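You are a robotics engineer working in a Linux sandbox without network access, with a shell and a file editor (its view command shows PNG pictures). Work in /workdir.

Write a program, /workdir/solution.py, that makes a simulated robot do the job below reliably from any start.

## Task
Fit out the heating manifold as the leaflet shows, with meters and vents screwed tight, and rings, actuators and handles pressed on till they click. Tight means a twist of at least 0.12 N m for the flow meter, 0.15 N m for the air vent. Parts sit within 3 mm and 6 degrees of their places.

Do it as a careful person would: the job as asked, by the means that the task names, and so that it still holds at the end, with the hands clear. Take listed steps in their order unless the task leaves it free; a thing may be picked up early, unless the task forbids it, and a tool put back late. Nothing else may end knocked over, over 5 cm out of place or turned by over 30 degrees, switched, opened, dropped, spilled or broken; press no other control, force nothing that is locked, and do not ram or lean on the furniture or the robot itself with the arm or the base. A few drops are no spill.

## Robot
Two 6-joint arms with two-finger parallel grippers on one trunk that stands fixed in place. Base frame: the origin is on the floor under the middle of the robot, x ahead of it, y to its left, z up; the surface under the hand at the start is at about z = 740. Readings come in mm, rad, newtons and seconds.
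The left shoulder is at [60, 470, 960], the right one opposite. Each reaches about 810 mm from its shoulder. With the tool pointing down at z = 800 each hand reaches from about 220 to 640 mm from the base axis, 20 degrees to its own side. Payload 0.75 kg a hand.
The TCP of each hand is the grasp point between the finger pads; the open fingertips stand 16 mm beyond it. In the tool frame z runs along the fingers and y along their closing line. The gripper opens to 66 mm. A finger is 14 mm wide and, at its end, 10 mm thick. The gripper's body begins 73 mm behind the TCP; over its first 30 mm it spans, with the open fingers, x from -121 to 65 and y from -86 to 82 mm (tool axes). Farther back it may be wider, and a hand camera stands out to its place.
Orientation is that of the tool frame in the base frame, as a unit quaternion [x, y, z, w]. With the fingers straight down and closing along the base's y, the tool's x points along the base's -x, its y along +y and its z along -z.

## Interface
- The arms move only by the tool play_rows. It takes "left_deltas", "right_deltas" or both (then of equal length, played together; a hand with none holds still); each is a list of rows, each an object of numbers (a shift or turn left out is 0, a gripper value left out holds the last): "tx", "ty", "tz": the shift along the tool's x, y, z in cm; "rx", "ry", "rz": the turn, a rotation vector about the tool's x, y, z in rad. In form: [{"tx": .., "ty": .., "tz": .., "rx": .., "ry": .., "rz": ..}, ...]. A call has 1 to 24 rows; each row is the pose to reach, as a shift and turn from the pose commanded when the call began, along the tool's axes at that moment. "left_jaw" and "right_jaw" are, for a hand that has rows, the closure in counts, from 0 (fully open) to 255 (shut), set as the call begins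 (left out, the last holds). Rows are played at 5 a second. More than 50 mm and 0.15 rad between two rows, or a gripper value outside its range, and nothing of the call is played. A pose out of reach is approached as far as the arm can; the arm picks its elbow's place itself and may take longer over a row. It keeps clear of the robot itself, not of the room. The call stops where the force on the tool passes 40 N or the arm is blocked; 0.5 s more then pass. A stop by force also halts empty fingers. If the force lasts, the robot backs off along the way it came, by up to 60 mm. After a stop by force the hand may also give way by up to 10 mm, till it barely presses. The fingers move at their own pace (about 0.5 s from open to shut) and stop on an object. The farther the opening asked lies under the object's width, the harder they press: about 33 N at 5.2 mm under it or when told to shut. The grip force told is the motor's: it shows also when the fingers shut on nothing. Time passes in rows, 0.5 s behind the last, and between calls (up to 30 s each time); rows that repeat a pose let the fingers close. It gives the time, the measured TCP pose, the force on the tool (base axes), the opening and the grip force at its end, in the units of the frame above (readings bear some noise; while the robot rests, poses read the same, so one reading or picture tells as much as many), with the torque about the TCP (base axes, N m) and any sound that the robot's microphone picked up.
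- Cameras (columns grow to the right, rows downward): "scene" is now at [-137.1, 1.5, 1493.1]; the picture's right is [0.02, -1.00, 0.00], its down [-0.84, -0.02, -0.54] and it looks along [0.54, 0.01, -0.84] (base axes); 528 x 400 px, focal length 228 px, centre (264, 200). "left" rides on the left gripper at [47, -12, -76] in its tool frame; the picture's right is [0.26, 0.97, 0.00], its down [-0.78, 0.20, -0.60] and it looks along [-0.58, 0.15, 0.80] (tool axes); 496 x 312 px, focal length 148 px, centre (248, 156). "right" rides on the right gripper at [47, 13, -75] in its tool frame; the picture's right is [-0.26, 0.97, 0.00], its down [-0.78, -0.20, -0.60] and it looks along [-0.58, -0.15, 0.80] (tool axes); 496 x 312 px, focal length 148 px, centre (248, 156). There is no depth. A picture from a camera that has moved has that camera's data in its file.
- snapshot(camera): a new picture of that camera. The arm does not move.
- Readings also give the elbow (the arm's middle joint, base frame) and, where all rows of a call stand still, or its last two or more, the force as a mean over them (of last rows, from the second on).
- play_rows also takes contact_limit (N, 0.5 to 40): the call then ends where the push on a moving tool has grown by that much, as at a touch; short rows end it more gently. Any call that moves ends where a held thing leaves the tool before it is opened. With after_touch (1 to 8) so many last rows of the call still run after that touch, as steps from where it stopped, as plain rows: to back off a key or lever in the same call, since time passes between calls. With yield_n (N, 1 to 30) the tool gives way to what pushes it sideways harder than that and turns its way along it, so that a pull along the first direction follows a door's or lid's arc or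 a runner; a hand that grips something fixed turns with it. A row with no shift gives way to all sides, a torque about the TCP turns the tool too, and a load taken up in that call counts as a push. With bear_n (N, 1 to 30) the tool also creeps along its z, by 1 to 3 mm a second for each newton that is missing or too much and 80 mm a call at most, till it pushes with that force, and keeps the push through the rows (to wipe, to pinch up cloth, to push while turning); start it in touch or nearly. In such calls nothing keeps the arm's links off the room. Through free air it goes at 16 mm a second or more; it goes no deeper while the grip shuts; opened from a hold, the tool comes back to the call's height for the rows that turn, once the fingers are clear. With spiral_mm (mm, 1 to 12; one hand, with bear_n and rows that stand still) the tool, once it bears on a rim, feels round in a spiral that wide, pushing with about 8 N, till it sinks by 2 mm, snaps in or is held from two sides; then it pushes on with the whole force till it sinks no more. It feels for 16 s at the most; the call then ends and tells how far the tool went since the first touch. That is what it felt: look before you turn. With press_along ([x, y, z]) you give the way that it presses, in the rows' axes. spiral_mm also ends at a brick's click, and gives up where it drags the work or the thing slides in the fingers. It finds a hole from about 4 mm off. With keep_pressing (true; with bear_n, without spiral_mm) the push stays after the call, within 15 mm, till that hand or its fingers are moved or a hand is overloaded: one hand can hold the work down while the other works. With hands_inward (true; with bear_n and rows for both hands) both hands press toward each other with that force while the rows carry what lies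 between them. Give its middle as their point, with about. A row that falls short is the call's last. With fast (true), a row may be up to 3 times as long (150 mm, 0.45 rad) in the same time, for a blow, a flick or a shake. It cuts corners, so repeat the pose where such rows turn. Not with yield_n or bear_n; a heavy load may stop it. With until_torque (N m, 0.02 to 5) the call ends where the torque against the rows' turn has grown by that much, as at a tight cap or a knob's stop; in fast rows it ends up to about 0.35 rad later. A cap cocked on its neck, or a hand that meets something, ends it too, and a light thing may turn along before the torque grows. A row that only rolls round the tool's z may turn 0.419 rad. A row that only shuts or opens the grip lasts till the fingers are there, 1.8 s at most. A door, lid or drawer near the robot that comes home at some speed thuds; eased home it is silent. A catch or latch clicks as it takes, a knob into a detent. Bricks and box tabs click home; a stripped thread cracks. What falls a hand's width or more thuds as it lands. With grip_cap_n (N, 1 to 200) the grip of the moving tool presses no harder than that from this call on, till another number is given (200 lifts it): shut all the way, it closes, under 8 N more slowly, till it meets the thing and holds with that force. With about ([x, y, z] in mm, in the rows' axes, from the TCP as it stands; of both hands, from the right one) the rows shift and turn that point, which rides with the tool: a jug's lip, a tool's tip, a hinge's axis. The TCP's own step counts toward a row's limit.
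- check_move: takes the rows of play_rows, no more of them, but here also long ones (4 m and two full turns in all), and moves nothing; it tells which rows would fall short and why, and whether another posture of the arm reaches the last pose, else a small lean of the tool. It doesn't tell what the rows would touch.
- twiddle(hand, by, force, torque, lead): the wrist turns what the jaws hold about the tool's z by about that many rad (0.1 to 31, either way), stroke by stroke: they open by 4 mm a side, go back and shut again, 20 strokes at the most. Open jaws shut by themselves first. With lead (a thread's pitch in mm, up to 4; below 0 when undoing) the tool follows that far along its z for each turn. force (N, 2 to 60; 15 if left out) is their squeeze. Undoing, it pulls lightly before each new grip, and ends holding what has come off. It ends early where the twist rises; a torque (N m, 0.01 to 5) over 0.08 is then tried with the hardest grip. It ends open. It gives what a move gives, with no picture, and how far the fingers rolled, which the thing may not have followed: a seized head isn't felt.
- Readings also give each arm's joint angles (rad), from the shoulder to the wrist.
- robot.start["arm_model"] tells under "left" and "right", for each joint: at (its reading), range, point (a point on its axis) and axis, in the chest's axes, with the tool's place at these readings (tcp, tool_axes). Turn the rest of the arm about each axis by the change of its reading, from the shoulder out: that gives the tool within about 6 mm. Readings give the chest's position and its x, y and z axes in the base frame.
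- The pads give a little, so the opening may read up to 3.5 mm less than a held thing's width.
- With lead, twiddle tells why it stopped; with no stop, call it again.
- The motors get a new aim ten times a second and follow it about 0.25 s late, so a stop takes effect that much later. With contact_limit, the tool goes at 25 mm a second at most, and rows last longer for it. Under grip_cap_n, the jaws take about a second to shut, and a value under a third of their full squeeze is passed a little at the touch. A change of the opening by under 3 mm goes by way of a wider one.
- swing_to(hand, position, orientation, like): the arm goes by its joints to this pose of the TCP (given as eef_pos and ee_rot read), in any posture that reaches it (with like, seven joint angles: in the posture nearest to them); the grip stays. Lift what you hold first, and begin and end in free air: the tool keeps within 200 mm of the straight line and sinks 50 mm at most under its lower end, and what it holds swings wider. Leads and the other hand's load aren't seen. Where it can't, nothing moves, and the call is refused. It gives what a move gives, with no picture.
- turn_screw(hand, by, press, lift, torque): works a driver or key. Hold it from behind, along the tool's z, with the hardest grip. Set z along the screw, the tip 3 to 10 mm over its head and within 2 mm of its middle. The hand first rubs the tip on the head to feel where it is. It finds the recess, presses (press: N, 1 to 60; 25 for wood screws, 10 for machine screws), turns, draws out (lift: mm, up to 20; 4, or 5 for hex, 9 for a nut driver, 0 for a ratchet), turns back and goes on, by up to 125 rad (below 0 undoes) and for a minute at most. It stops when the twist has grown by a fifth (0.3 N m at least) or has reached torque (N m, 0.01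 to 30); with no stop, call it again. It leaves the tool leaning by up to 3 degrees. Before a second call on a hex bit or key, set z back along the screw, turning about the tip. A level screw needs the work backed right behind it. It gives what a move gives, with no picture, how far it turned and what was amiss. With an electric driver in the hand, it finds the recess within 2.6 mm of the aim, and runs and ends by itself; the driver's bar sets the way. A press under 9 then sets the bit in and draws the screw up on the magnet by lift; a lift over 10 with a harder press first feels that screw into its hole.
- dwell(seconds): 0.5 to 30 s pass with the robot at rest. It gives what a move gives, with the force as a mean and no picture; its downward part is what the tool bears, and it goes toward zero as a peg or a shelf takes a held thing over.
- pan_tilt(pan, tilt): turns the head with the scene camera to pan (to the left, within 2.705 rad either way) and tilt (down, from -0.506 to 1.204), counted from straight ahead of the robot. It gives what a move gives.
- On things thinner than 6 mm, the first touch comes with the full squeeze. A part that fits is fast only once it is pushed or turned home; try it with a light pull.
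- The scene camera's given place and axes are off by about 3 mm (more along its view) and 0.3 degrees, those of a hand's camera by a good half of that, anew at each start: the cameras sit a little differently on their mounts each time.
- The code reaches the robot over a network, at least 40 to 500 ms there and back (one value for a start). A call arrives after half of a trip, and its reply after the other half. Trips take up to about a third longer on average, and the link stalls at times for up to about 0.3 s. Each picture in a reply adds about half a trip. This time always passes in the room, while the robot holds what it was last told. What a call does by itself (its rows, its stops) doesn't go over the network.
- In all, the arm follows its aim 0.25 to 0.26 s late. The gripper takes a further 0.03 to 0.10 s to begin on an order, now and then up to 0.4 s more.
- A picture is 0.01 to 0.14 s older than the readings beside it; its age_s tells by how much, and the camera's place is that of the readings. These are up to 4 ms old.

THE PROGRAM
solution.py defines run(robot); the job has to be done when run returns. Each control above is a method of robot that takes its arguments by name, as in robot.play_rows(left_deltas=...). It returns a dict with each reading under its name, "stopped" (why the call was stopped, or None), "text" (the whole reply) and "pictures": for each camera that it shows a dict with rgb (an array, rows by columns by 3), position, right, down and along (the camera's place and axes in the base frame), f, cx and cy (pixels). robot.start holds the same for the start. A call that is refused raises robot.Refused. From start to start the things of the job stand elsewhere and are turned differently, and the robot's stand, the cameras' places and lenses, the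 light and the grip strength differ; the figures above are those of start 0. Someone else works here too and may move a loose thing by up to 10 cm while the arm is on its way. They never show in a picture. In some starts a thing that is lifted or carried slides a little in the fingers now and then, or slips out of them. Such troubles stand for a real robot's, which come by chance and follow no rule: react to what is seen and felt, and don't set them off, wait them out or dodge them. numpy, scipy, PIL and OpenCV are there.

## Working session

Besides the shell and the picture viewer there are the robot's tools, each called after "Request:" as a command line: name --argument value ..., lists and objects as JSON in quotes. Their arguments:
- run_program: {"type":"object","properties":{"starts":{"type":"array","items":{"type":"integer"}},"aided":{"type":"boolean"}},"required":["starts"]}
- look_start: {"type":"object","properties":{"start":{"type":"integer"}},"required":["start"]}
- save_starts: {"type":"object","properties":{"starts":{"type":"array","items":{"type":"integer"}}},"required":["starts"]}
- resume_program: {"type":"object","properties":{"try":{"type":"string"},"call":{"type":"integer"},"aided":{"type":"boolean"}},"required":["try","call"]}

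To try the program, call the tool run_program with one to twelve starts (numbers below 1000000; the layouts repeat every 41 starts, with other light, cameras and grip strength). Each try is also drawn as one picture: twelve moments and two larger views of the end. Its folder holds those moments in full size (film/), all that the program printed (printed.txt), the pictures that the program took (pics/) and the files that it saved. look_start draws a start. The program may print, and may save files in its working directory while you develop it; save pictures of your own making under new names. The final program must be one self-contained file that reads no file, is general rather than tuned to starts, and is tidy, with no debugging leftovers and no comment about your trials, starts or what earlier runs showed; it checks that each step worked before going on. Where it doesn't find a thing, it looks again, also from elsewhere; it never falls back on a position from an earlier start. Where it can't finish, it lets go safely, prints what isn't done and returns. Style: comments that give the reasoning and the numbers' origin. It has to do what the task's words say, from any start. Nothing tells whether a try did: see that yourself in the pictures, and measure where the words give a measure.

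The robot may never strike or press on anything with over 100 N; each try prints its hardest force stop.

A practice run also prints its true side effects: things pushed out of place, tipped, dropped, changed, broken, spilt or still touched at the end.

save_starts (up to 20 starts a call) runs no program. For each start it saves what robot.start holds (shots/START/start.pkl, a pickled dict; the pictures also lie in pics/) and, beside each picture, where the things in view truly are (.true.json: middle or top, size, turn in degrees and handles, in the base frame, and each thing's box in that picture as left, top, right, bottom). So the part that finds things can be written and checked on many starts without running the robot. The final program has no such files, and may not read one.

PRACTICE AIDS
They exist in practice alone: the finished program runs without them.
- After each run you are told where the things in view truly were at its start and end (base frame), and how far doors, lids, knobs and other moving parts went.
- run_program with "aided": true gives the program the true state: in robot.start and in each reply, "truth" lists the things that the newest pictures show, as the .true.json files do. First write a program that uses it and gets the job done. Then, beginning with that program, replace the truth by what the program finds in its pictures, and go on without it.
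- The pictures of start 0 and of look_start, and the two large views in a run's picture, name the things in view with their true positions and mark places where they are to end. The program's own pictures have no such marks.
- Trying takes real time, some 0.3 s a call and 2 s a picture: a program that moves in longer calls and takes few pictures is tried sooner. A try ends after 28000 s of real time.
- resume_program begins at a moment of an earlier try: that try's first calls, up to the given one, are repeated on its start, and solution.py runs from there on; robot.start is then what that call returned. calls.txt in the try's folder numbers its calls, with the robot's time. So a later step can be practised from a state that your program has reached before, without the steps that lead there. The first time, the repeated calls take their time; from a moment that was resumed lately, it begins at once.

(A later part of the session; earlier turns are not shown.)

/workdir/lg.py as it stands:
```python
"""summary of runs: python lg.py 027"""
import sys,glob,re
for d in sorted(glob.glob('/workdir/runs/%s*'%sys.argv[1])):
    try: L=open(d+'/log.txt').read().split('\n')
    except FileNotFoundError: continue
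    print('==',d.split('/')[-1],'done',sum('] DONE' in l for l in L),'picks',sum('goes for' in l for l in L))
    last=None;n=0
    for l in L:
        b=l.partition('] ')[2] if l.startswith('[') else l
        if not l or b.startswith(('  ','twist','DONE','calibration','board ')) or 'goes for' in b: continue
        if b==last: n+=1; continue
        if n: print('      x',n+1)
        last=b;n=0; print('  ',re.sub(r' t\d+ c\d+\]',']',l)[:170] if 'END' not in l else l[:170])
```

Request:
run_program --starts '[134,135,137,138,139,225,228,229,232,169,175,101]' --aided true

```text
start 134: the program ran to its end; ended at 3086 s after 1514 calls; force stops 0; side effects: none; picture: runs/034_start134/film.png
truly, at the start (base frame, mm): valve insert middle [447.0, -53.0, 755.0], turned 61.0 degrees; valve insert middle [290.0, -36.0, 755.0], turned -71.0 degrees; valve insert middle [545.0, 196.0, 769.0], turned -157.0 degrees; dial thermometer middle [650.0, 285.0, 757.0], turned 106.0 degrees; inlet cap middle [341.0, -85.0, 750.0], turned -29.0 degrees; dial thermometer middle [563.0, -51.0, 757.0], turned -96.0 degrees; inlet cap middle [306.0, 35.0, 758.0], turned -91.0 degrees; flow meter middle [341.0, 226.0, 764.0], turned 89.0 degrees; lock ring middle [304.0, 180.0, 746.0], turned -139.0 degrees; valve actuator middle [581.0, 345.0, 760.0], turned -18.0 degrees; flow meter middle [636.0, 223.0, 750.0], turned 88.0 degrees; lock ring middle [380.0, 333.0, 746.0], turned 151.0 degrees; valve actuator middle [488.0, 342.0, 766.0], turned 92.0 degrees; flow meter middle [454.0, 196.0, 790.0], turned -95.0 degrees; lock ring middle [299.0, 292.0, 746.0], turned -62.0 degrees; valve actuator middle [554.0, 133.0, 780.0], turned -90.0 degrees
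truly, at the end (base frame, mm): dial thermometer middle [501.0, -194.0, 858.0], turned 105.0 degrees; inlet cap middle [407.0, -105.0, 799.0], turned 0.0 degrees; dial thermometer middle [406.0, -193.0, 838.0], turned -97.0 degrees; inlet cap middle [502.0, -106.0, 819.0], turned -72.0 degrees; flow meter middle [500.0, -294.0, 876.0], turned 78.0 degrees; lock ring middle [501.0, -244.0, 868.0], turned -150.0 degrees; valve actuator middle [405.0, -243.0, 852.0], turned 86.0 degrees; flow meter middle [501.0, -244.0, 876.0], turned 19.0 degrees; lock ring middle [500.0, -294.0, 868.0], turned 80.0 degrees; valve actuator middle [403.0, -342.0, 852.0], turned 91.0 degrees; flow meter middle [499.0, -344.0, 876.0], turned -101.0 degrees; lock ring middle [499.0, -344.0, 868.0], turned -62.0 degrees; valve actuator middle [404.0, -292.0, 852.0], turned -122.0 degrees; air vent middle [499.0, -394.0, 874.0], turned -30.0 degrees; red wing handle middle [502.0, -141.0, 861.0], turned -91.0 degrees; air vent middle [403.0, -392.0, 854.0], turned -22.0 degrees
truly, parts that move: brown site box right inner wall turns from 90 (shut) to 0 (open) degrees: 0 at the start, 0 to 0 on the way, 0 at the end; brown site box right wall top turns from 90 (shut) to 0 (open) degrees: 0 at the start, 0 to 0 on the way, 0 at the end; brown site box right front ear turns from 90 (shut) to 0 (open) degrees: -0 at the start, -0 to -0 on the way, -0 at the end; brown site box right outer wall turns from 90 (shut) to 0 (open) degrees: 0 at the start, 0 to 0 on the way, 0 at the end; brown site box right back ear turns from 90 (shut) to 0 (open) degrees: 0 at the start, 0 to 0 on the way, 0 at the end; brown site box front wall turns from 90 (shut) to 0 (open) degrees: 0 at the start, 0 to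 0 on the way, 0 at the end; brown site box right lid wing turns from 90 (shut) to 0 (open) degrees: 0 at the start, 0 to 0 on the way, 0 at the end; brown site box back wall turns from 90 (shut) to 0 (open) degrees: -0 at the start, -0 to -0 on the way, -0 at the end

start 135: the program ran to its end; ended at 2728 s after 1494 calls; force stops 0; side effects: none; picture: runs/034_start135/film.png
truly, at the start (base frame, mm): valve insert middle [542.0, 332.0, 755.0], turned 48.0 degrees; valve insert middle [363.0, 391.0, 751.0], turned 83.0 degrees; valve insert middle [290.0, 209.0, 755.0], turned 130.0 degrees; dial thermometer middle [509.0, -43.0, 757.0], turned 92.0 degrees; inlet cap middle [310.0, -54.0, 750.0], turned 34.0 degrees; dial thermometer middle [460.0, 282.0, 771.0], turned -127.0 degrees; inlet cap middle [406.0, 65.0, 764.0], turned -141.0 degrees; flow meter middle [626.0, 184.0, 776.0], turned -79.0 degrees; lock ring middle [310.0, 270.0, 754.0], turned 56.0 degrees; valve actuator middle [564.0, 280.0, 780.0], turned -94.0 degrees; flow meter middle [395.0, 267.0, 790.0], turned -4.0 degrees; lock ring middle [455.0, 179.0, 760.0], turned -142.0 degrees; valve actuator middle [535.0, 119.0, 780.0], turned -172.0 degrees; flow meter middle [321.0, 349.0, 776.0], turned -104.0 degrees; lock ring middle [652.0, 236.0, 746.0], turned -38.0 degrees; valve actuator middle [423.0, 358.0, 766.0], turned -140.0 degrees
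truly, at the end (base frame, mm): dial thermometer middle [500.0, -194.0, 858.0], turned 91.0 degrees; inlet cap middle [406.0, -105.0, 800.0], turned 179.0 degrees; dial thermometer middle [404.0, -192.0, 838.0], turned -38.0 degrees; inlet cap middle [502.0, -106.0, 819.0], turned -1.0 degrees; flow meter middle [500.0, -244.0, 876.0], turned -80.0 degrees; lock ring middle [500.0, -244.0, 868.0], turned 109.0 degrees; valve actuator middle [403.0, -293.0, 852.0], turned -110.0 degrees; flow meter middle [498.0, -344.0, 876.0], turned -6.0 degrees; lock ring middle [498.0, -344.0, 868.0], turned -144.0 degrees; valve actuator middle [404.0, -243.0, 852.0], turned 167.0 degrees; flow meter middle [499.0, -294.0, 876.0], turned 98.0 degrees; lock ring middle [499.0, -294.0, 868.0], turned -41.0 degrees; valve actuator middle [402.0, -343.0, 852.0], turned -142.0 degrees; air vent middle [401.0, -393.0, 854.0], turned 152.0 degrees; red wing handle middle [501.0, -141.0, 861.0], turned -91.0 degrees; air vent middle [497.0, -394.0, 874.0], turned -140.0 degrees
truly, parts that move: brown site box right inner wall turns from 90 (shut) to 0 (open) degrees: 0 at the start, 0 to 0 on the way, 0 at the end; brown site box right front ear turns from 90 (shut) to 0 (open) degrees: -0 at the start, -0 to -0 on the way, -0 at the end; brown site box right wall top turns from 90 (shut) to 0 (open) degrees: 0 at the start, 0 to 0 on the way, 0 at the end; brown site box right outer wall turns from 90 (shut) to 0 (open) degrees: 0 at the start, 0 to 0 on the way, 0 at the end; brown site box right back ear turns from 90 (shut) to 0 (open) degrees: 0 at the start, 0 to 0 on the way, 0 at the end; brown site box front wall turns from 90 (shut) to 0 (open) degrees: 0 at the start,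 0 to 0 on the way, 0 at the end; brown site box right lid wing turns from 90 (shut) to 0 (open) degrees: 0 at the start, 0 to 0 on the way, 0 at the end

start 137: the program ran to its end; ended at 2555 s after 1393 calls; force stops 0; side effects: none; picture: runs/034_start137/film.png
truly, at the start (base frame, mm): valve insert middle [445.0, 41.0, 769.0], turned 38.0 degrees; valve insert middle [367.0, 18.0, 769.0], turned -152.0 degrees; valve insert middle [331.0, 299.0, 769.0], turned 116.0 degrees; dial thermometer middle [607.0, 289.0, 757.0], turned -4.0 degrees; inlet cap middle [414.0, 90.0, 764.0], turned -90.0 degrees; dial thermometer middle [435.0, 232.0, 771.0], turned 172.0 degrees; inlet cap middle [523.0, 287.0, 764.0], turned 37.0 degrees; flow meter middle [459.0, 162.0, 790.0], turned 13.0 degrees; lock ring middle [362.0, 243.0, 760.0], turned -54.0 degrees; valve actuator middle [505.0, 375.0, 766.0], turned -117.0 degrees; flow meter middle [357.0, 172.0, 790.0], turned -106.0 degrees; lock ring middle [342.0, 364.0, 746.0], turned -175.0 degrees; valve actuator middle [635.0, 183.0, 760.0], turned 93.0 degrees; flow meter middle [565.0, 116.0, 790.0], turned -177.0 degrees; lock ring middle [296.0, 233.0, 746.0], turned -117.0 degrees; valve actuator middle [428.0, 377.0, 766.0], turned -93.0 degrees
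truly, at the end (base frame, mm): dial thermometer middle [405.0, -193.0, 838.0], turned 9.0 degrees; inlet cap middle [502.0, -107.0, 820.0], turned -1.0 degrees; dial thermometer middle [501.0, -195.0, 858.0], turned 171.0 degrees; inlet cap middle [407.0, -106.0, 800.0], turned 179.0 degrees; flow meter middle [498.0, -345.0, 876.0], turned 21.0 degrees; lock ring middle [498.0, -345.0, 868.0], turned -55.0 degrees; valve actuator middle [402.0, -343.0, 852.0], turned -118.0 degrees; flow meter middle [499.0, -295.0, 876.0], turned 153.0 degrees; lock ring middle [499.0, -295.0, 868.0], turned 75.0 degrees; valve actuator middle [404.0, -243.0, 852.0], turned 76.0 degrees; flow meter middle [500.0, -245.0, 876.0], turned 121.0 degrees; lock ring middle [500.0, -245.0, 868.0], turned 72.0 degrees; valve actuator middle [403.0, -293.0, 852.0], turned -43.0 degrees; air vent middle [497.0, -395.0, 874.0], turned 175.0 degrees; red wing handle middle [502.0, -142.0, 861.0], turned 89.0 degrees; air vent middle [401.0, -393.0, 854.0], turned -17.0 degrees
truly, parts that move: brown site box right inner wall turns from 90 (shut) to 0 (open) degrees: 0 at the start, 0 to 0 on the way, 0 at the end; brown site box right wall top turns from 90 (shut) to 0 (open) degrees: 0 at the start, 0 to 0 on the way, 0 at the end; brown site box right outer wall turns from 90 (shut) to 0 (open) degrees: 0 at the start, 0 to 0 on the way, 0 at the end; brown site box right back ear turns from 90 (shut) to 0 (open) degrees: 0 at the start, 0 to 0 on the way, 0 at the end; brown site box front wall turns from 90 (shut) to 0 (open) degrees: 0 at the start, 0 to 0 on the way, 0 at the end; brown site box right lid wing turns from 90 (shut) to 0 (open) degrees: 0 at the start, 0 to 0 on the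 way, 0 at the end; brown site box right front ear turns from 90 (shut) to 0 (open) degrees: -0 at the start, -0 to -0 on the way, -0 at the end

start 138: the program ran to its end; ended at 3075 s after 1641 calls; force stops 0; side effects: hm ring2 on the floor; picture: runs/034_start138/film.png
truly, at the start (base frame, mm): valve insert middle [469.0, 365.0, 755.0], turned -155.0 degrees; valve insert middle [332.0, 85.0, 769.0], turned -121.0 degrees; valve insert middle [374.0, -40.0, 755.0], turned -41.0 degrees; dial thermometer middle [475.0, 152.0, 771.0], turned 72.0 degrees; inlet cap middle [579.0, 146.0, 764.0], turned -179.0 degrees; dial thermometer middle [482.0, -70.0, 757.0], turned 79.0 degrees; inlet cap middle [319.0, -29.0, 758.0], turned -33.0 degrees; flow meter middle [349.0, 329.0, 776.0], turned -8.0 degrees; lock ring middle [390.0, 107.0, 760.0], turned -64.0 degrees; valve actuator middle [565.0, 311.0, 780.0], turned 13.0 degrees; flow meter middle [304.0, 166.0, 776.0], turned 151.0 degrees; lock ring middle [303.0, 257.0, 746.0], turned -124.0 degrees; valve actuator middle [628.0, 337.0, 766.0], turned -5.0 degrees; flow meter middle [576.0, -64.0, 776.0], turned 57.0 degrees; lock ring middle [400.0, 324.0, 754.0], turned 2.0 degrees; valve actuator middle [550.0, 372.0, 766.0], turned 7.0 degrees
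truly, at the end (base frame, mm): valve insert middle [469.0, 365.0, 755.0], turned -155.0 degrees; valve insert middle [332.0, 85.0, 769.0], turned -121.0 degrees; valve insert middle [374.0, -40.0, 755.0], turned -41.0 degrees; dial thermometer middle [475.0, 152.0, 771.0], turned 72.0 degrees; inlet cap middle [579.0, 146.0, 764.0], turned -179.0 degrees; dial thermometer middle [482.0, -70.0, 757.0], turned 79.0 degrees; inlet cap middle [319.0, -29.0, 758.0], turned -33.0 degrees; flow meter middle [500.0, -245.0, 876.0], turned -9.0 degrees; lock ring middle [498.0, -345.0, 868.0], turned -65.0 degrees; valve actuator middle [565.0, 311.0, 780.0], turned 13.0 degrees; flow meter middle [499.0, -295.0, 876.0], turned 41.0 degrees; lock ring middle [499.0, -295.0, 868.0], turned -108.0 degrees; valve actuator middle [628.0, 337.0, 766.0], turned -5.0 degrees; flow meter middle [498.0, -345.0, 876.0], turned -132.0 degrees; valve actuator middle [550.0, 372.0, 766.0], turned 7.0 degrees; air vent middle [526.0, 226.0, 787.0], turned -83.0 degrees
truly, parts that move: brown site box right inner wall turns from 90 (shut) to 0 (open) degrees: 0 at the start, 0 to 0 on the way, 0 at the end; brown site box right outer wall turns from 90 (shut) to 0 (open) degrees: 0 at the start, 0 to 0 on the way, 0 at the end; brown site box right back ear turns from 90 (shut) to 0 (open) degrees: 0 at the start, 0 to 0 on the way, 0 at the end; brown site box front wall turns from 90 (shut) to 0 (open) degrees: 0 at the start, 0 to 0 on the way, 0 at the end; brown site box right front ear turns from 90 (shut) to 0 (open) degrees: -0 at the start, -0 to -0 on the way, -0 at the end; brown site box right wall top turns from 90 (shut) to 0 (open) degrees: 0 at the start, 0 to 0 on the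 way, 0 at the end; brown site box right lid wing turns from 90 (shut) to 0 (open) degrees: 0 at the start, 0 to 0 on the way, 0 at the end; brown site box back wall turns from 90 (shut) to 0 (open) degrees: -0 at the start, -0 to -0 on the way, -0 at the end

start 139: the program ran to its end; ended at 2527 s after 1269 calls; force stops 0; side effects: none; picture: runs/034_start139/film.png
truly, at the start (base frame, mm): valve insert middle [397.0, 90.0, 769.0], turned 15.0 degrees; valve insert middle [564.0, -9.0, 769.0], turned -41.0 degrees; valve insert middle [609.0, 136.0, 755.0], turned 110.0 degrees; dial thermometer middle [419.0, -50.0, 771.0], turned 30.0 degrees; inlet cap middle [408.0, 27.0, 764.0], turned -42.0 degrees; dial thermometer middle [523.0, -79.0, 771.0], turned -166.0 degrees; inlet cap middle [399.0, -122.0, 764.0], turned -160.0 degrees; flow meter middle [482.0, 243.0, 776.0], turned -173.0 degrees; lock ring middle [536.0, 253.0, 746.0], turned 98.0 degrees; valve actuator middle [287.0, 196.0, 760.0], turned 89.0 degrees; flow meter middle [353.0, 18.0, 790.0], turned -2.0 degrees; lock ring middle [302.0, -93.0, 746.0], turned -123.0 degrees; valve actuator middle [396.0, 280.0, 760.0], turned -176.0 degrees; flow meter middle [317.0, -143.0, 776.0], turned -137.0 degrees; lock ring middle [469.0, 35.0, 760.0], turned 38.0 degrees; valve actuator middle [644.0, 215.0, 766.0], turned 156.0 degrees
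truly, at the end (base frame, mm): dial thermometer middle [500.0, -294.0, 858.0], turned 30.0 degrees; inlet cap middle [406.0, -204.0, 799.0], turned 0.0 degrees; dial thermometer middle [405.0, -293.0, 838.0], turned 142.0 degrees; inlet cap middle [501.0, -205.0, 819.0], turned 178.0 degrees; flow meter middle [500.0, -344.0, 876.0], turned 147.0 degrees; lock ring middle [500.0, -344.0, 868.0], turned 67.0 degrees; valve actuator middle [404.0, -343.0, 852.0], turned -131.0 degrees; flow meter middle [499.0, -394.0, 876.0], turned -2.0 degrees; lock ring middle [499.0, -444.0, 868.0], turned -173.0 degrees; valve actuator middle [403.0, -393.0, 852.0], turned -23.0 degrees; flow meter middle [499.0, -444.0, 876.0], turned -132.0 degrees; lock ring middle [499.0, -394.0, 868.0], turned 62.0 degrees; valve actuator middle [403.0, -443.0, 852.0], turned 160.0 degrees; air vent middle [402.0, -493.0, 854.0], turned -156.0 degrees; red wing handle middle [501.0, -241.0, 861.0], turned 89.0 degrees; air vent middle [498.0, -494.0, 874.0], turned -79.0 degrees
truly, parts that move: brown site box right front ear turns from 90 (shut) to 0 (open) degrees: -0 at the start, -0 to -0 on the way, -0 at the end; brown site box right inner wall turns from 90 (shut) to 0 (open) degrees: 0 at the start, 0 to 0 on the way, 0 at the end; brown site box right wall top turns from 90 (shut) to 0 (open) degrees: 0 at the start, 0 to 0 on the way, 0 at the end; brown site box right outer wall turns from 90 (shut) to 0 (open) degrees: 0 at the start, 0 to 0 on the way, 0 at the end; brown site box right back ear turns from 90 (shut) to 0 (open) degrees: 0 at the start, 0 to 0 on the way, 0 at the end; brown site box front wall turns from 90 (shut) to 0 (open) degrees: 0 at the start, 0 to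 0 on the way, 0 at the end; brown site box back wall turns from 90 (shut) to 0 (open) degrees: -0 at the start, -0 to -0 on the way, -0 at the end; brown site box right lid wing turns from 90 (shut) to 0 (open) degrees: 0 at the start, 0 to 0 on the way, 0 at the end

start 225: the program ran to its end; ended at 2322 s after 1299 calls; force stops 0; side effects: none; picture: runs/034_start225/film.png
truly, at the start (base frame, mm): valve insert middle [501.0, 232.0, 755.0], turned -115.0 degrees; valve insert middle [300.0, 135.0, 755.0], turned 105.0 degrees; valve insert middle [300.0, 78.0, 755.0], turned -121.0 degrees; dial thermometer middle [639.0, 88.0, 757.0], turned -15.0 degrees; inlet cap middle [572.0, -145.0, 750.0], turned -152.0 degrees; dial thermometer middle [550.0, 172.0, 771.0], turned -10.0 degrees; inlet cap middle [414.0, -84.0, 764.0], turned -90.0 degrees; flow meter middle [305.0, -56.0, 776.0], turned 69.0 degrees; lock ring middle [604.0, 228.0, 746.0], turned 72.0 degrees; valve actuator middle [562.0, 2.0, 780.0], turned 114.0 degrees; flow meter middle [448.0, 279.0, 776.0], turned -159.0 degrees; lock ring middle [332.0, 265.0, 746.0], turned 175.0 degrees; valve actuator middle [371.0, -1.0, 780.0], turned 144.0 degrees; flow meter middle [458.0, 113.0, 790.0], turned -35.0 degrees; lock ring middle [564.0, 113.0, 760.0], turned 3.0 degrees; valve actuator middle [366.0, 137.0, 780.0], turned 101.0 degrees
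truly, at the end (base frame, mm): dial thermometer middle [501.0, -298.0, 858.0], turned 22.0 degrees; inlet cap middle [409.0, -206.0, 799.0], turned 3.0 degrees; dial thermometer middle [405.0, -294.0, 838.0], turned 59.0 degrees; inlet cap middle [505.0, -210.0, 820.0], turned -2.0 degrees; flow meter middle [494.0, -448.0, 876.0], turned 66.0 degrees; lock ring middle [496.0, -398.0, 868.0], turned -82.0 degrees; valve actuator middle [403.0, -344.0, 852.0], turned 142.0 degrees; flow meter middle [498.0, -348.0, 876.0], turned -161.0 degrees; valve actuator middle [398.0, -444.0, 852.0], turned 142.0 degrees; flow meter middle [496.0, -398.0, 876.0], turned -104.0 degrees; lock ring middle [494.0, -448.0, 868.0], turned -89.0 degrees; valve actuator middle [400.0, -394.0, 852.0], turned 110.0 degrees; air vent middle [492.0, -498.0, 874.0], turned -3.0 degrees; red wing handle middle [503.0, -246.0, 861.0], turned 87.0 degrees; air vent middle [396.0, -494.0, 854.0], turned -60.0 degrees; blue wing handle middle [407.0, -241.0, 841.0], turned 87.0 degrees
truly, parts that move: brown site box right inner wall turns from 90 (shut) to 0 (open) degrees: 0 at the start, 0 to 0 on the way, 0 at the end; brown site box right wall top turns from 90 (shut) to 0 (open) degrees: 0 at the start, 0 to 0 on the way, 0 at the end; brown site box right outer wall turns from 90 (shut) to 0 (open) degrees: 0 at the start, 0 to 0 on the way, 0 at the end; brown site box right back ear turns from 90 (shut) to 0 (open) degrees: 0 at the start, 0 to 0 on the way, 0 at the end; brown site box front wall turns from 90 (shut) to 0 (open) degrees: 0 at the start, 0 to 0 on the way, 0 at the end; brown site box back wall turns from 90 (shut) to 0 (open) degrees: -0 at the start, -0 to -0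 on the way, -0 at the end; brown site box right lid wing turns from 90 (shut) to 0 (open) degrees: 0 at the start, 0 to 0 on the way, 0 at the end; brown site box right front ear turns from 90 (shut) to 0 (open) degrees: -0 at the start, -0 to -0 on the way, -0 at the end

start 228: the program ran to its end; ended at 2193 s after 1254 calls; force stops 0; side effects: none; picture: runs/034_start228/film.png
truly, at the start (base frame, mm): valve insert middle [660.0, 278.0, 751.0], turned 120.0 degrees; valve insert middle [409.0, 7.0, 769.0], turned 165.0 degrees; valve insert middle [351.0, -55.0, 755.0], turned 60.0 degrees; dial thermometer middle [349.0, 95.0, 771.0], turned 95.0 degrees; inlet cap middle [489.0, 357.0, 750.0], turned 67.0 degrees; dial thermometer middle [474.0, 110.0, 766.0], turned 130.0 degrees; inlet cap middle [419.0, 343.0, 750.0], turned -50.0 degrees; flow meter middle [302.0, 222.0, 776.0], turned 80.0 degrees; lock ring middle [461.0, 273.0, 760.0], turned -54.0 degrees; valve actuator middle [571.0, 348.0, 766.0], turned 165.0 degrees; flow meter middle [353.0, 209.0, 790.0], turned -103.0 degrees; lock ring middle [312.0, 7.0, 755.0], turned 0.0 degrees; valve actuator middle [660.0, 243.0, 766.0], turned -104.0 degrees; flow meter middle [486.0, -5.0, 790.0], turned 169.0 degrees; lock ring middle [421.0, -65.0, 746.0], turned -78.0 degrees; valve actuator middle [631.0, 325.0, 766.0], turned 14.0 degrees
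truly, at the end (base frame, mm): dial thermometer middle [501.0, -195.0, 858.0], turned 94.0 degrees; inlet cap middle [502.0, -107.0, 819.0], turned -1.0 degrees; dial thermometer middle [405.0, -193.0, 838.0], turned -70.0 degrees; inlet cap middle [406.0, -104.0, 800.0], turned 179.0 degrees; flow meter middle [500.0, -245.0, 876.0], turned -22.0 degrees; lock ring middle [500.0, -245.0, 868.0], turned 5.0 degrees; valve actuator middle [403.0, -293.0, 852.0], turned -141.0 degrees; flow meter middle [499.0, -295.0, 876.0], turned 176.0 degrees; lock ring middle [499.0, -295.0, 868.0], turned 90.0 degrees; valve actuator middle [402.0, -343.0, 852.0], turned -146.0 degrees; flow meter middle [498.0, -345.0, 876.0], turned 168.0 degrees; lock ring middle [498.0, -345.0, 868.0], turned -78.0 degrees; valve actuator middle [404.0, -243.0, 852.0], turned 71.0 degrees; air vent middle [401.0, -393.0, 854.0], turned 88.0 degrees; red wing handle middle [502.0, -142.0, 861.0], turned -91.0 degrees; air vent middle [497.0, -395.0, 874.0], turned -6.0 degrees
truly, parts that move: brown site box right inner wall turns from 90 (shut) to 0 (open) degrees: 0 at the start, 0 to 0 on the way, 0 at the end; brown site box right wall top turns from 90 (shut) to 0 (open) degrees: 0 at the start, 0 to 0 on the way, 0 at the end; brown site box right outer wall turns from 90 (shut) to 0 (open) degrees: 0 at the start, 0 to 0 on the way, 0 at the end; brown site box right back ear turns from 90 (shut) to 0 (open) degrees: 0 at the start, 0 to 0 on the way, 0 at the end; brown site box front wall turns from 90 (shut) to 0 (open) degrees: 0 at the start, 0 to 0 on the way, 0 at the end; brown site box right front ear turns from 90 (shut) to 0 (open) degrees: -0 at the start, -0 to -0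 on the way, -0 at the end; brown site box right lid wing turns from 90 (shut) to 0 (open) degrees: 0 at the start, 0 to 0 on the way, 0 at the end; brown site box back wall turns from 90 (shut) to 0 (open) degrees: -0 at the start, -0 to -0 on the way, -0 at the end

start 229: the program ran to its end; ended at 2777 s after 1349 calls; force stops 0; side effects: none; picture: runs/034_start229/film.png
truly, at the start (base frame, mm): valve insert middle [338.0, -44.0, 755.0], turned -65.0 degrees; valve insert middle [306.0, 269.0, 755.0], turned -169.0 degrees; valve insert middle [361.0, 369.0, 755.0], turned -29.0 degrees; dial thermometer middle [559.0, 70.0, 771.0], turned -57.0 degrees; inlet cap middle [339.0, 217.0, 764.0], turned -57.0 degrees; dial thermometer middle [306.0, -18.0, 753.0], turned -125.0 degrees; inlet cap middle [450.0, 295.0, 764.0], turned -90.0 degrees; flow meter middle [608.0, 192.0, 776.0], turned 88.0 degrees; lock ring middle [297.0, 89.0, 746.0], turned 93.0 degrees; valve actuator middle [297.0, 138.0, 766.0], turned 91.0 degrees; flow meter middle [571.0, 361.0, 776.0], turned 70.0 degrees; valve actuator middle [645.0, 275.0, 766.0], turned -120.0 degrees; flow meter middle [513.0, -97.0, 750.0], turned -166.0 degrees; lock ring middle [455.0, 353.0, 746.0], turned -151.0 degrees; valve actuator middle [552.0, 294.0, 780.0], turned 136.0 degrees; air vent middle [447.0, -56.0, 773.0], turned 121.0 degrees
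truly, at the end (base frame, mm): dial thermometer middle [405.0, -193.0, 838.0], turned -38.0 degrees; inlet cap middle [502.0, -107.0, 819.0], turned -1.0 degrees; dial thermometer middle [501.0, -195.0, 858.0], turned -31.0 degrees; inlet cap middle [406.0, -105.0, 799.0], turned -1.0 degrees; flow meter middle [499.0, -295.0, 876.0], turned 97.0 degrees; lock ring middle [500.0, -245.0, 868.0], turned 170.0 degrees; valve actuator middle [403.0, -293.0, 852.0], turned 81.0 degrees; flow meter middle [498.0, -345.0, 876.0], turned -1.0 degrees; lock ring middle [499.0, -295.0, 868.0], turned -80.0 degrees; valve actuator middle [404.0, -243.0, 852.0], turned -141.0 degrees; flow meter middle [500.0, -245.0, 876.0], turned 115.0 degrees; lock ring middle [498.0, -345.0, 868.0], turned -153.0 degrees; valve actuator middle [402.0, -343.0, 852.0], turned 135.0 degrees; air vent middle [401.0, -393.0, 854.0], turned 16.0 degrees; red wing handle middle [502.0, -142.0, 861.0], turned 89.0 degrees; air vent middle [497.0, -395.0, 874.0], turned 172.0 degrees
truly, parts that move: brown site box front wall turns from 90 (shut) to 0 (open) degrees: 0 at the start, 0 to 0 on the way, 0 at the end; brown site box right front ear turns from 90 (shut) to 0 (open) degrees: -0 at the start, -0 to -0 on the way, -0 at the end; brown site box right outer wall turns from 90 (shut) to 0 (open) degrees: 0 at the start, 0 to 0 on the way, 0 at the end; brown site box right inner wall turns from 90 (shut) to 0 (open) degrees: 0 at the start, 0 to 0 on the way, 0 at the end; brown site box right wall top turns from 90 (shut) to 0 (open) degrees: 0 at the start, 0 to 0 on the way, 0 at the end; brown site box right back ear turns from 90 (shut) to 0 (open) degrees: 0 at the start, 0 to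 0 on the way, 0 at the end; brown site box right lid wing turns from 90 (shut) to 0 (open) degrees: 0 at the start, 0 to 0 on the way, 0 at the end; brown site box lid turns from 90 (shut) to 0 (open) degrees: -0 at the start, -0 to -0 on the way, -0 at the end

start 232: the program ran to its end; ended at 2192 s after 1239 calls; force stops 0; side effects: none; picture: runs/034_start232/film.png
truly, at the start (base frame, mm): valve insert middle [439.0, 203.0, 755.0], turned 129.0 degrees; valve insert middle [382.0, 198.0, 755.0], turned -26.0 degrees; valve insert middle [422.0, 95.0, 770.0], turned -121.0 degrees; dial thermometer middle [534.0, 110.0, 771.0], turned 170.0 degrees; inlet cap middle [384.0, -63.0, 764.0], turned -42.0 degrees; dial thermometer middle [498.0, -98.0, 771.0], turned 48.0 degrees; inlet cap middle [312.0, -227.0, 750.0], turned 3.0 degrees; flow meter middle [463.0, 22.0, 790.0], turned -156.0 degrees; lock ring middle [295.0, -55.0, 746.0], turned 156.0 degrees; valve actuator middle [500.0, 218.0, 766.0], turned -129.0 degrees; flow meter middle [650.0, 34.0, 776.0], turned -122.0 degrees; lock ring middle [311.0, 83.0, 755.0], turned -99.0 degrees; valve actuator middle [644.0, 138.0, 766.0], turned 97.0 degrees; flow meter middle [607.0, 40.0, 776.0], turned -81.0 degrees; lock ring middle [328.0, 212.0, 746.0], turned -32.0 degrees; valve actuator middle [529.0, -2.0, 780.0], turned -13.0 degrees
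truly, at the end (base frame, mm): dial thermometer middle [404.0, -344.0, 838.0], turned 70.0 degrees; inlet cap middle [501.0, -258.0, 820.0], turned 0.0 degrees; dial thermometer middle [499.0, -345.0, 858.0], turned 49.0 degrees; inlet cap middle [405.0, -256.0, 799.0], turned 179.0 degrees; flow meter middle [498.0, -495.0, 876.0], turned -163.0 degrees; lock ring middle [498.0, -495.0, 868.0], turned -163.0 degrees; valve actuator middle [402.0, -444.0, 852.0], turned -179.0 degrees; lock ring middle [498.0, -445.0, 868.0], turned 165.0 degrees; valve actuator middle [403.0, -394.0, 852.0], turned 49.0 degrees; flow meter middle [498.0, -445.0, 876.0], turned -137.0 degrees; valve actuator middle [402.0, -494.0, 852.0], turned 17.0 degrees; air vent middle [497.0, -545.0, 874.0], turned 34.0 degrees; red wing handle middle [501.0, -292.0, 861.0], turned -91.0 degrees; air vent middle [401.0, -544.0, 854.0], turned 86.0 degrees; blue wing handle middle [405.0, -291.0, 841.0], turned 89.0 degrees; heating manifold middle [451.0, -413.0, 801.0], turned -91.0 degrees
truly, parts that move: brown site box right inner wall turns from 90 (shut) to 0 (open) degrees: 0 at the start, 0 to 0 on the way, 0 at the end; brown site box right wall top turns from 90 (shut) to 0 (open) degrees: 0 at the start, 0 to 0 on the way, 0 at the end; brown site box right back ear turns from 90 (shut) to 0 (open) degrees: 0 at the start, 0 to 0 on the way, 0 at the end; brown site box right front ear turns from 90 (shut) to 0 (open) degrees: -0 at the start, -0 to -0 on the way, -0 at the end; brown site box right outer wall turns from 90 (shut) to 0 (open) degrees: 0 at the start, 0 to 0 on the way, 0 at the end; brown site box back wall turns from 90 (shut) to 0 (open) degrees: -0 at the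 start, -0 to -0 on the way, -0 at the end; brown site box right lid wing turns from 90 (shut) to 0 (open) degrees: 0 at the start, 0 to 0 on the way, 0 at the end; brown site box left front ear turns from 90 (shut) to 0 (open) degrees: -0 at the start, -0 to -0 on the way, -0 at the end

start 169: the program ran to its end; ended at 3935 s after 2138 calls; force stops 2, the hardest at 45 N; side effects: none; picture: runs/034_start169/film.png
truly, at the start (base frame, mm): valve insert middle [358.0, 329.0, 755.0], turned 172.0 degrees; valve insert middle [362.0, 35.0, 769.0], turned -50.0 degrees; dial thermometer middle [526.0, 54.0, 771.0], turned -78.0 degrees; inlet cap middle [408.0, 133.0, 765.0], turned -168.0 degrees; dial thermometer middle [419.0, 227.0, 771.0], turned 43.0 degrees; inlet cap middle [295.0, -99.0, 750.0], turned 155.0 degrees; flow meter middle [303.0, 253.0, 776.0], turned -99.0 degrees; lock ring middle [464.0, 308.0, 746.0], turned 76.0 degrees; valve actuator middle [553.0, 149.0, 780.0], turned -114.0 degrees; flow meter middle [651.0, 235.0, 776.0], turned 13.0 degrees; lock ring middle [293.0, 85.0, 746.0], turned 174.0 degrees; valve actuator middle [634.0, 134.0, 766.0], turned -141.0 degrees; flow meter middle [359.0, 195.0, 790.0], turned -142.0 degrees; lock ring middle [308.0, 319.0, 746.0], turned -56.0 degrees; valve actuator middle [611.0, 292.0, 766.0], turned 82.0 degrees; air vent middle [546.0, 318.0, 773.0], turned 169.0 degrees
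truly, at the end (base frame, mm): dial thermometer middle [500.0, -246.0, 858.0], turned -158.0 degrees; inlet cap middle [361.0, -6.0, 769.0], turned 103.0 degrees; dial thermometer middle [404.0, -244.0, 838.0], turned 21.0 degrees; inlet cap middle [503.0, -159.0, 819.0], turned 179.0 degrees; valve actuator middle [401.0, -394.0, 852.0], turned -116.0 degrees; flow meter middle [499.0, -296.0, 876.0], turned 12.0 degrees; lock ring middle [497.0, -396.0, 868.0], turned -169.0 degrees; valve actuator middle [403.0, -294.0, 852.0], turned -94.0 degrees; flow meter middle [497.0, -396.0, 876.0], turned -144.0 degrees; valve actuator middle [402.0, -344.0, 852.0], turned 81.0 degrees; air vent middle [496.0, -446.0, 874.0], turned 167.0 degrees; red wing handle middle [502.0, -193.0, 861.0], turned -92.0 degrees; air vent middle [400.0, -444.0, 854.0], turned -120.0 degrees; blue wing handle middle [406.0, -191.0, 841.0], turned 89.0 degrees; clip pack middle [415.0, 442.0, 749.0], turned -88.0 degrees; brown site box right inner wall middle [404.0, 549.0, 741.0], turned to 0.0 degrees (shut 90.0, open 0.0)
truly, parts that move: brown site box right inner wall turns from 90 (shut) to 0 (open) degrees: 0 at the start, 0 to 0 on the way, 0 at the end; brown site box right wall top turns from 90 (shut) to 0 (open) degrees: 0 at the start, 0 to 0 on the way, 0 at the end; brown site box right outer wall turns from 90 (shut) to 0 (open) degrees: 0 at the start, 0 to 0 on the way, 0 at the end; brown site box right back ear turns from 90 (shut) to 0 (open) degrees: 0 at the start, 0 to 0 on the way, 0 at the end; brown site box front wall turns from 90 (shut) to 0 (open) degrees: 0 at the start, 0 to 0 on the way, 0 at the end; brown site box right lid wing turns from 90 (shut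) to 0 (open) degrees: 0 at the start, 0 to 0 on the way, 0 at the end; brown site box back wall turns from 90 (shut) to 0 (open) degrees: -0 at the start, -0 to -0 on the way, -0 at the end; brown site box right front ear turns from 90 (shut) to 0 (open) degrees: -0 at the start, -0 to -0 on the way, -0 at the end

start 175: the program ran to its end; ended at 2779 s after 1427 calls; force stops 0; side effects: none; picture: runs/034_start175/film.png
truly, at the start (base frame, mm): valve insert middle [447.0, -53.0, 755.0], turned 61.0 degrees; valve insert middle [290.0, -36.0, 755.0], turned -71.0 degrees; valve insert middle [545.0, 196.0, 769.0], turned -157.0 degrees; dial thermometer middle [650.0, 285.0, 757.0], turned 106.0 degrees; inlet cap middle [341.0, -85.0, 750.0], turned -29.0 degrees; dial thermometer middle [563.0, -51.0, 757.0], turned -96.0 degrees; inlet cap middle [306.0, 35.0, 758.0], turned -91.0 degrees; flow meter middle [341.0, 226.0, 764.0], turned 89.0 degrees; lock ring middle [304.0, 180.0, 746.0], turned -139.0 degrees; valve actuator middle [581.0, 345.0, 760.0], turned -18.0 degrees; flow meter middle [636.0, 223.0, 750.0], turned 88.0 degrees; lock ring middle [380.0, 333.0, 746.0], turned 151.0 degrees; valve actuator middle [488.0, 342.0, 766.0], turned 92.0 degrees; flow meter middle [454.0, 196.0, 790.0], turned -95.0 degrees; lock ring middle [299.0, 292.0, 746.0], turned -62.0 degrees; valve actuator middle [554.0, 133.0, 780.0], turned -90.0 degrees
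truly, at the end (base frame, mm): valve insert middle [447.0, -53.0, 755.0], turned 61.0 degrees; valve insert middle [290.0, -36.0, 755.0], turned -71.0 degrees; valve insert middle [545.0, 196.0, 769.0], turned -157.0 degrees; dial thermometer middle [650.0, 285.0, 757.0], turned 106.0 degrees; inlet cap middle [341.0, -85.0, 750.0], turned -29.0 degrees; dial thermometer middle [563.0, -51.0, 757.0], turned -96.0 degrees; inlet cap middle [278.0, 20.0, 750.0], turned -98.0 degrees; lock ring middle [351.0, 10.0, 760.0], turned -55.0 degrees; valve actuator middle [581.0, 345.0, 760.0], turned -18.0 degrees; flow meter middle [500.0, -245.0, 876.0], turned 20.0 degrees; valve actuator middle [488.0, 342.0, 766.0], turned 92.0 degrees; valve actuator middle [554.0, 133.0, 780.0], turned -90.0 degrees; air vent middle [516.0, 78.0, 787.0], turned -29.0 degrees; red wing handle middle [399.0, 12.0, 764.0], turned -104.0 degrees; air vent middle [468.0, 245.0, 787.0], turned 39.0 degrees; blue wing handle middle [302.0, 85.0, 755.0], turned 150.0 degrees
truly, parts that move: brown site box right inner wall turns from 90 (shut) to 0 (open) degrees: 0 at the start, 0 to 0 on the way, 0 at the end; brown site box right wall top turns from 90 (shut) to 0 (open) degrees: 0 at the start, 0 to 0 on the way, 0 at the end; brown site box right outer wall turns from 90 (shut) to 0 (open) degrees: 0 at the start, 0 to 0 on the way, 0 at the end; brown site box right back ear turns from 90 (shut) to 0 (open) degrees: 0 at the start, 0 to 0 on the way, 0 at the end; brown site box front wall turns from 90 (shut) to 0 (open) degrees: 0 at the start, 0 to 0 on the way, 0 at the end; brown site box right front ear turns from 90 (shut) to 0 (open) degrees: -0 at the start, -0 to -0 on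 the way, -0 at the end; brown site box right lid wing turns from 90 (shut) to 0 (open) degrees: 0 at the start, 0 to 0 on the way, 0 at the end

start 101: the program ran to its end; ended at 2317 s after 1297 calls; force stops 0; side effects: none; picture: runs/034_start101/film.png
truly, at the start (base frame, mm): valve insert middle [384.0, -32.0, 769.0], turned 131.0 degrees; valve insert middle [283.0, 245.0, 769.0], turned -45.0 degrees; valve insert middle [490.0, 305.0, 755.0], turned 91.0 degrees; dial thermometer middle [386.0, 122.0, 771.0], turned -122.0 degrees; inlet cap middle [452.0, -10.0, 764.0], turned -13.0 degrees; dial thermometer middle [469.0, 49.0, 771.0], turned -72.0 degrees; inlet cap middle [319.0, -109.0, 750.0], turned 39.0 degrees; flow meter middle [300.0, 178.0, 790.0], turned 105.0 degrees; lock ring middle [500.0, 231.0, 760.0], turned 179.0 degrees; valve actuator middle [382.0, 316.0, 766.0], turned -10.0 degrees; flow meter middle [605.0, 137.0, 776.0], turned -71.0 degrees; lock ring middle [585.0, 237.0, 746.0], turned -170.0 degrees; valve actuator middle [570.0, 205.0, 760.0], turned 86.0 degrees; flow meter middle [282.0, 104.0, 790.0], turned 98.0 degrees; lock ring middle [296.0, 314.0, 746.0], turned -65.0 degrees; valve actuator middle [438.0, -99.0, 766.0], turned 134.0 degrees
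truly, at the end (base frame, mm): dial thermometer middle [355.0, -243.0, 838.0], turned 151.0 degrees; inlet cap middle [355.0, -155.0, 800.0], turned 179.0 degrees; dial thermometer middle [450.0, -244.0, 858.0], turned -12.0 degrees; inlet cap middle [451.0, -156.0, 819.0], turned 179.0 degrees; flow meter middle [450.0, -343.0, 876.0], turned -165.0 degrees; valve actuator middle [354.0, -343.0, 852.0], turned -56.0 degrees; flow meter middle [450.0, -293.0, 876.0], turned -102.0 degrees; valve actuator middle [354.0, -293.0, 852.0], turned 59.0 degrees; flow meter middle [449.0, -393.0, 876.0], turned 63.0 degrees; lock ring middle [449.0, -393.0, 868.0], turned -74.0 degrees; valve actuator middle [353.0, -393.0, 852.0], turned 130.0 degrees; air vent middle [449.0, -443.0, 874.0], turned 52.0 degrees; red wing handle middle [451.0, -190.0, 861.0], turned -90.0 degrees; air vent middle [353.0, -443.0, 854.0], turned -101.0 degrees; blue wing handle middle [355.0, -190.0, 841.0], turned -90.0 degrees; clip pack middle [362.0, 440.0, 749.0], turned -86.0 degrees
truly, parts that move: brown site box right inner wall turns from 90 (shut) to 0 (open) degrees: 0 at the start, 0 to 0 on the way, 0 at the end; brown site box right front ear turns from 90 (shut) to 0 (open) degrees: -0 at the start, -0 to -0 on the way, -0 at the end; brown site box right back ear turns from 90 (shut) to 0 (open) degrees: 0 at the start, 0 to 0 on the way, 0 at the end; brown site box right lid wing turns from 90 (shut) to 0 (open) degrees: 0 at the start, 0 to 0 on the way, 0 at the end; brown site box front wall turns from 90 (shut) to 0 (open) degrees: 0 at the start, 0 to 0 on the way, 0 at the end; brown site box back wall turns from 90 (shut) to 0 (open) degrees: -0 at the start,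 -0 to -0 on the way, -0 at the end; brown site box right outer wall turns from 90 (shut) to 0 (open) degrees: 0 at the start, 0 to 0 on the way, 0 at the end; brown site box lid turns from 90 (shut) to 0 (open) degrees: -0 at the start, -0 to -0 on the way, -0 at the end
```

```bash
cd /workdir; python lg.py 034 | cut -c1-140
```

```text
== 034_start101 done 24 picks 35
   [408 p59] the lock ring isn't where it was
   [742 p109] looking for a actuator
   [1183 p160] the inlet cap slipped out
   [1188 p161] looking for a inlet cap
   [1255 p173] the inlet cap isn't where it was
   [1297 p183 t2317 c102] END real 2158 s; not done: []
== 034_start134 done 24 picks 36
   [112 p37] the flow meter slipped out
   [115 p38] looking for a flow meter
   [1358 p164] the inlet cap on the red bar at -187 stuck 4 mm short
   [1396 p166] the inlet cap on the red bar at -187 stuck 14 mm short
   [1400 p167] there is no room for the hand
   [1450 p175] the inlet cap isn't where it was
   [1514 p188 t3086 c109] END real 2804 s; not done: []
== 034_start135 done 24 picks 37
   [214 p44] the flow meter slipped out
   [217 p45] looking for a flow meter
   [248 p51] the flow meter isn't where it was
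   [792 p100] the fingers met something on their way to the valve insert
   [958 p126] the actuator slipped out
   [961 p127] looking for a actuator
   [1108 p146] the air vent on the red bar at 100 stuck 10 mm short
   [1118 p148] the air vent on the red bar at 100 stuck 11 mm short
   [1494 p194 t2728 c101] END real 2517 s; not done: []
== 034_start137 done 24 picks 34
   [1169 p149] no red handle could be got at
      x 12
   [1227 p176] there is no room for the hand
   [1233 p178] no red handle could be got at
   [1246 p181] looking for a red handle
   [1393 p206 t2555 c133] END real 2394 s; not done: []
== 034_start138 done 5 picks 8
   [502 p67] the lock ring slipped out
   [505 p68] looking for a lock ring
   [616 p120] no lock ring could be got at
      x 19
   [1641 p592 t3075 c142] END real 2502 s; not done: ['lock ring on the red bar at -50', 'valve insert on the blue bar at 50']
== 034_start139 done 24 picks 32
   [416 p61] the fingers closed to 0 mm on the lock ring, not to 29
   [419 p62] looking for a lock ring
   [912 p128] the air vent slipped out
   [915 p129] looking for a air vent
   [1114 p149] the blue handle slipped out
   [1118 p150] looking for a blue handle
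   [1269 p179 t2526 c86] END real 2301 s; not done: []
== 034_start169 done 19 picks 53
   [620 p84] the fingers closed to 0 mm on the valve insert, not to 23
   [1019 p133] the inlet cap isn't where it was
   [1358 p174] the inlet cap slipped out
   [1361 p175] looking for a inlet cap
   [1381 p178] the fingers met something on their way to the inlet cap
   [1382 p178] RESURVEY 0 29
   [1484 p217] the inlet cap slipped out
   [1487 p218] looking for a inlet cap
   [1500 p221] the fingers met something on their way to the inlet cap
      x 2
   [1515 p224] RESURVEY 1 30
   [1617 p265] the inlet cap isn't where it was
   [1634 p268] the inlet cap slipped out
   [1637 p269] looking for a inlet cap
   [1655 p273] the inlet cap slipped out
   [1660 p274] looking for a inlet cap
   [1673 p277] the inlet cap slipped out
   [1676 p278] looking for a inlet cap
   [1689 p281] the inlet cap slipped out
   [1690 p281] RESURVEY 0 26
   [1761 p313] the way was stopped: out of reach
   [1776 p316] the inlet cap slipped out
   [1779 p317] looking for a inlet cap
   [1798 p320] the fingers met something on their way to the inlet cap
   [1799 p320] RESURVEY 0 30
   [1891 p358] the inlet cap slipped out
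   [1894 p359] looking for a inlet cap
   [1918 p362] the inlet cap slipped out
   [1923 p363] looking for a inlet cap
   [1941 p366] the inlet cap slipped out
   [1944 p366] RESURVEY 2 26
   [2016 p398] the way was stopped: out of reach
   [2038 p401] the inlet cap slipped out
   [2041 p402] looking for a inlet cap
   [2064 p405] the fingers met something on their way to the inlet cap
   [2065 p405] RESURVEY 0 25
   [2135 p437] the way was stopped: out of reach
   [2138 p437 t3935 c156] END real 3562 s; not done: ['inlet cap on the blue bar at -187']
== 034_start175 done 5 picks 27
   [506 p75] the lock ring slipped out
   [509 p76] looking for a lock ring
   [651 p135] no lock ring could be got at
      x 2
   [729 p150] the lock ring on the red bar at -50 stuck -2 mm short
   [743 p152] the lock ring on the red bar at -50 stuck -3 mm short
   [788 p158] the lock ring on the red bar at -50 stuck -2 mm short
      x 2
   [848 p166] the lock ring on the red bar at -50 stuck -3 mm short
   [869 p168] the lock ring on the red bar at -50 stuck -2 mm short
   [904 p174] the lock ring on the red bar at -50 stuck -5 mm short
   [925 p176] the lock ring on the red bar at -50 stuck -10 mm short
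   [930 p177] there is no room for the hand
      x 2
   [981 p186] the lock ring on the red bar at -50 stuck -6 mm short
   [996 p188] the lock ring on the red bar at -50 stuck -8 mm short
   [1042 p194] the lock ring on the red bar at -50 stuck -1 mm short
      x 2
   [1062 p196] the lock ring slipped out
   [1065 p197] looking for a lock ring
   [1105 p202] the lock ring on the red bar at -50 stuck -2 mm short
      x 2
   [1165 p210] the lock ring on the red bar at -50 stuck -3 mm short
      x 2
   [1217 p218] the lock ring on the red bar at -50 stuck -6 mm short
   [1231 p220] the lock ring on the red bar at -50 stuck -11 mm short
   [1287 p226] the lock ring on the red bar at -50 stuck -2 mm short
      x 4
   [1394 p242] the lock ring on the red bar at -50 stuck -9 mm short
   [1409 p244] the lock ring on the red bar at -50 stuck -10 mm short
   [1413 p245] there is no room for the hand
      x 2
   [1427 p249 t2779 c101] END real 2640 s; not done: ['lock ring on the red bar at -50', 'valve insert on the blue bar at 50']
== 034_start225 done 24 picks 35
   [529 p79] the valve insert slipped out
   [532 p80] looking for a valve insert
   [1029 p134] the thermometer isn't where it was
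   [1036 p137] the thermometer lies otherwise than it seemed
   [1299 p179 t2322 c87] END real 2181 s; not done: []
== 034_start228 done 24 picks 29
   [544 p70] the fingers closed to 0 mm on the valve insert, not to 23
   [863 p117] the air vent on the red bar at 100 stuck 9 mm short
   [1124 p143] there is no room for the hand
   [1254 p166 t2193 c71] END real 2066 s; not done: []
== 034_start229 done 24 picks 35
   [640 p100] looking for a air vent
   [1114 p150] the thermometer on the red bar at -100 stuck 15 mm short
   [1164 p158] the thermometer on the blue bar at -100 stuck 20 mm short
   [1349 p187 t2777 c92] END real 2484 s; not done: []
== 034_start232 done 24 picks 32
   [1175 p153] the inlet cap isn't where it was
   [1239 p168 t2192 c81] END real 2050 s; not done: []
```

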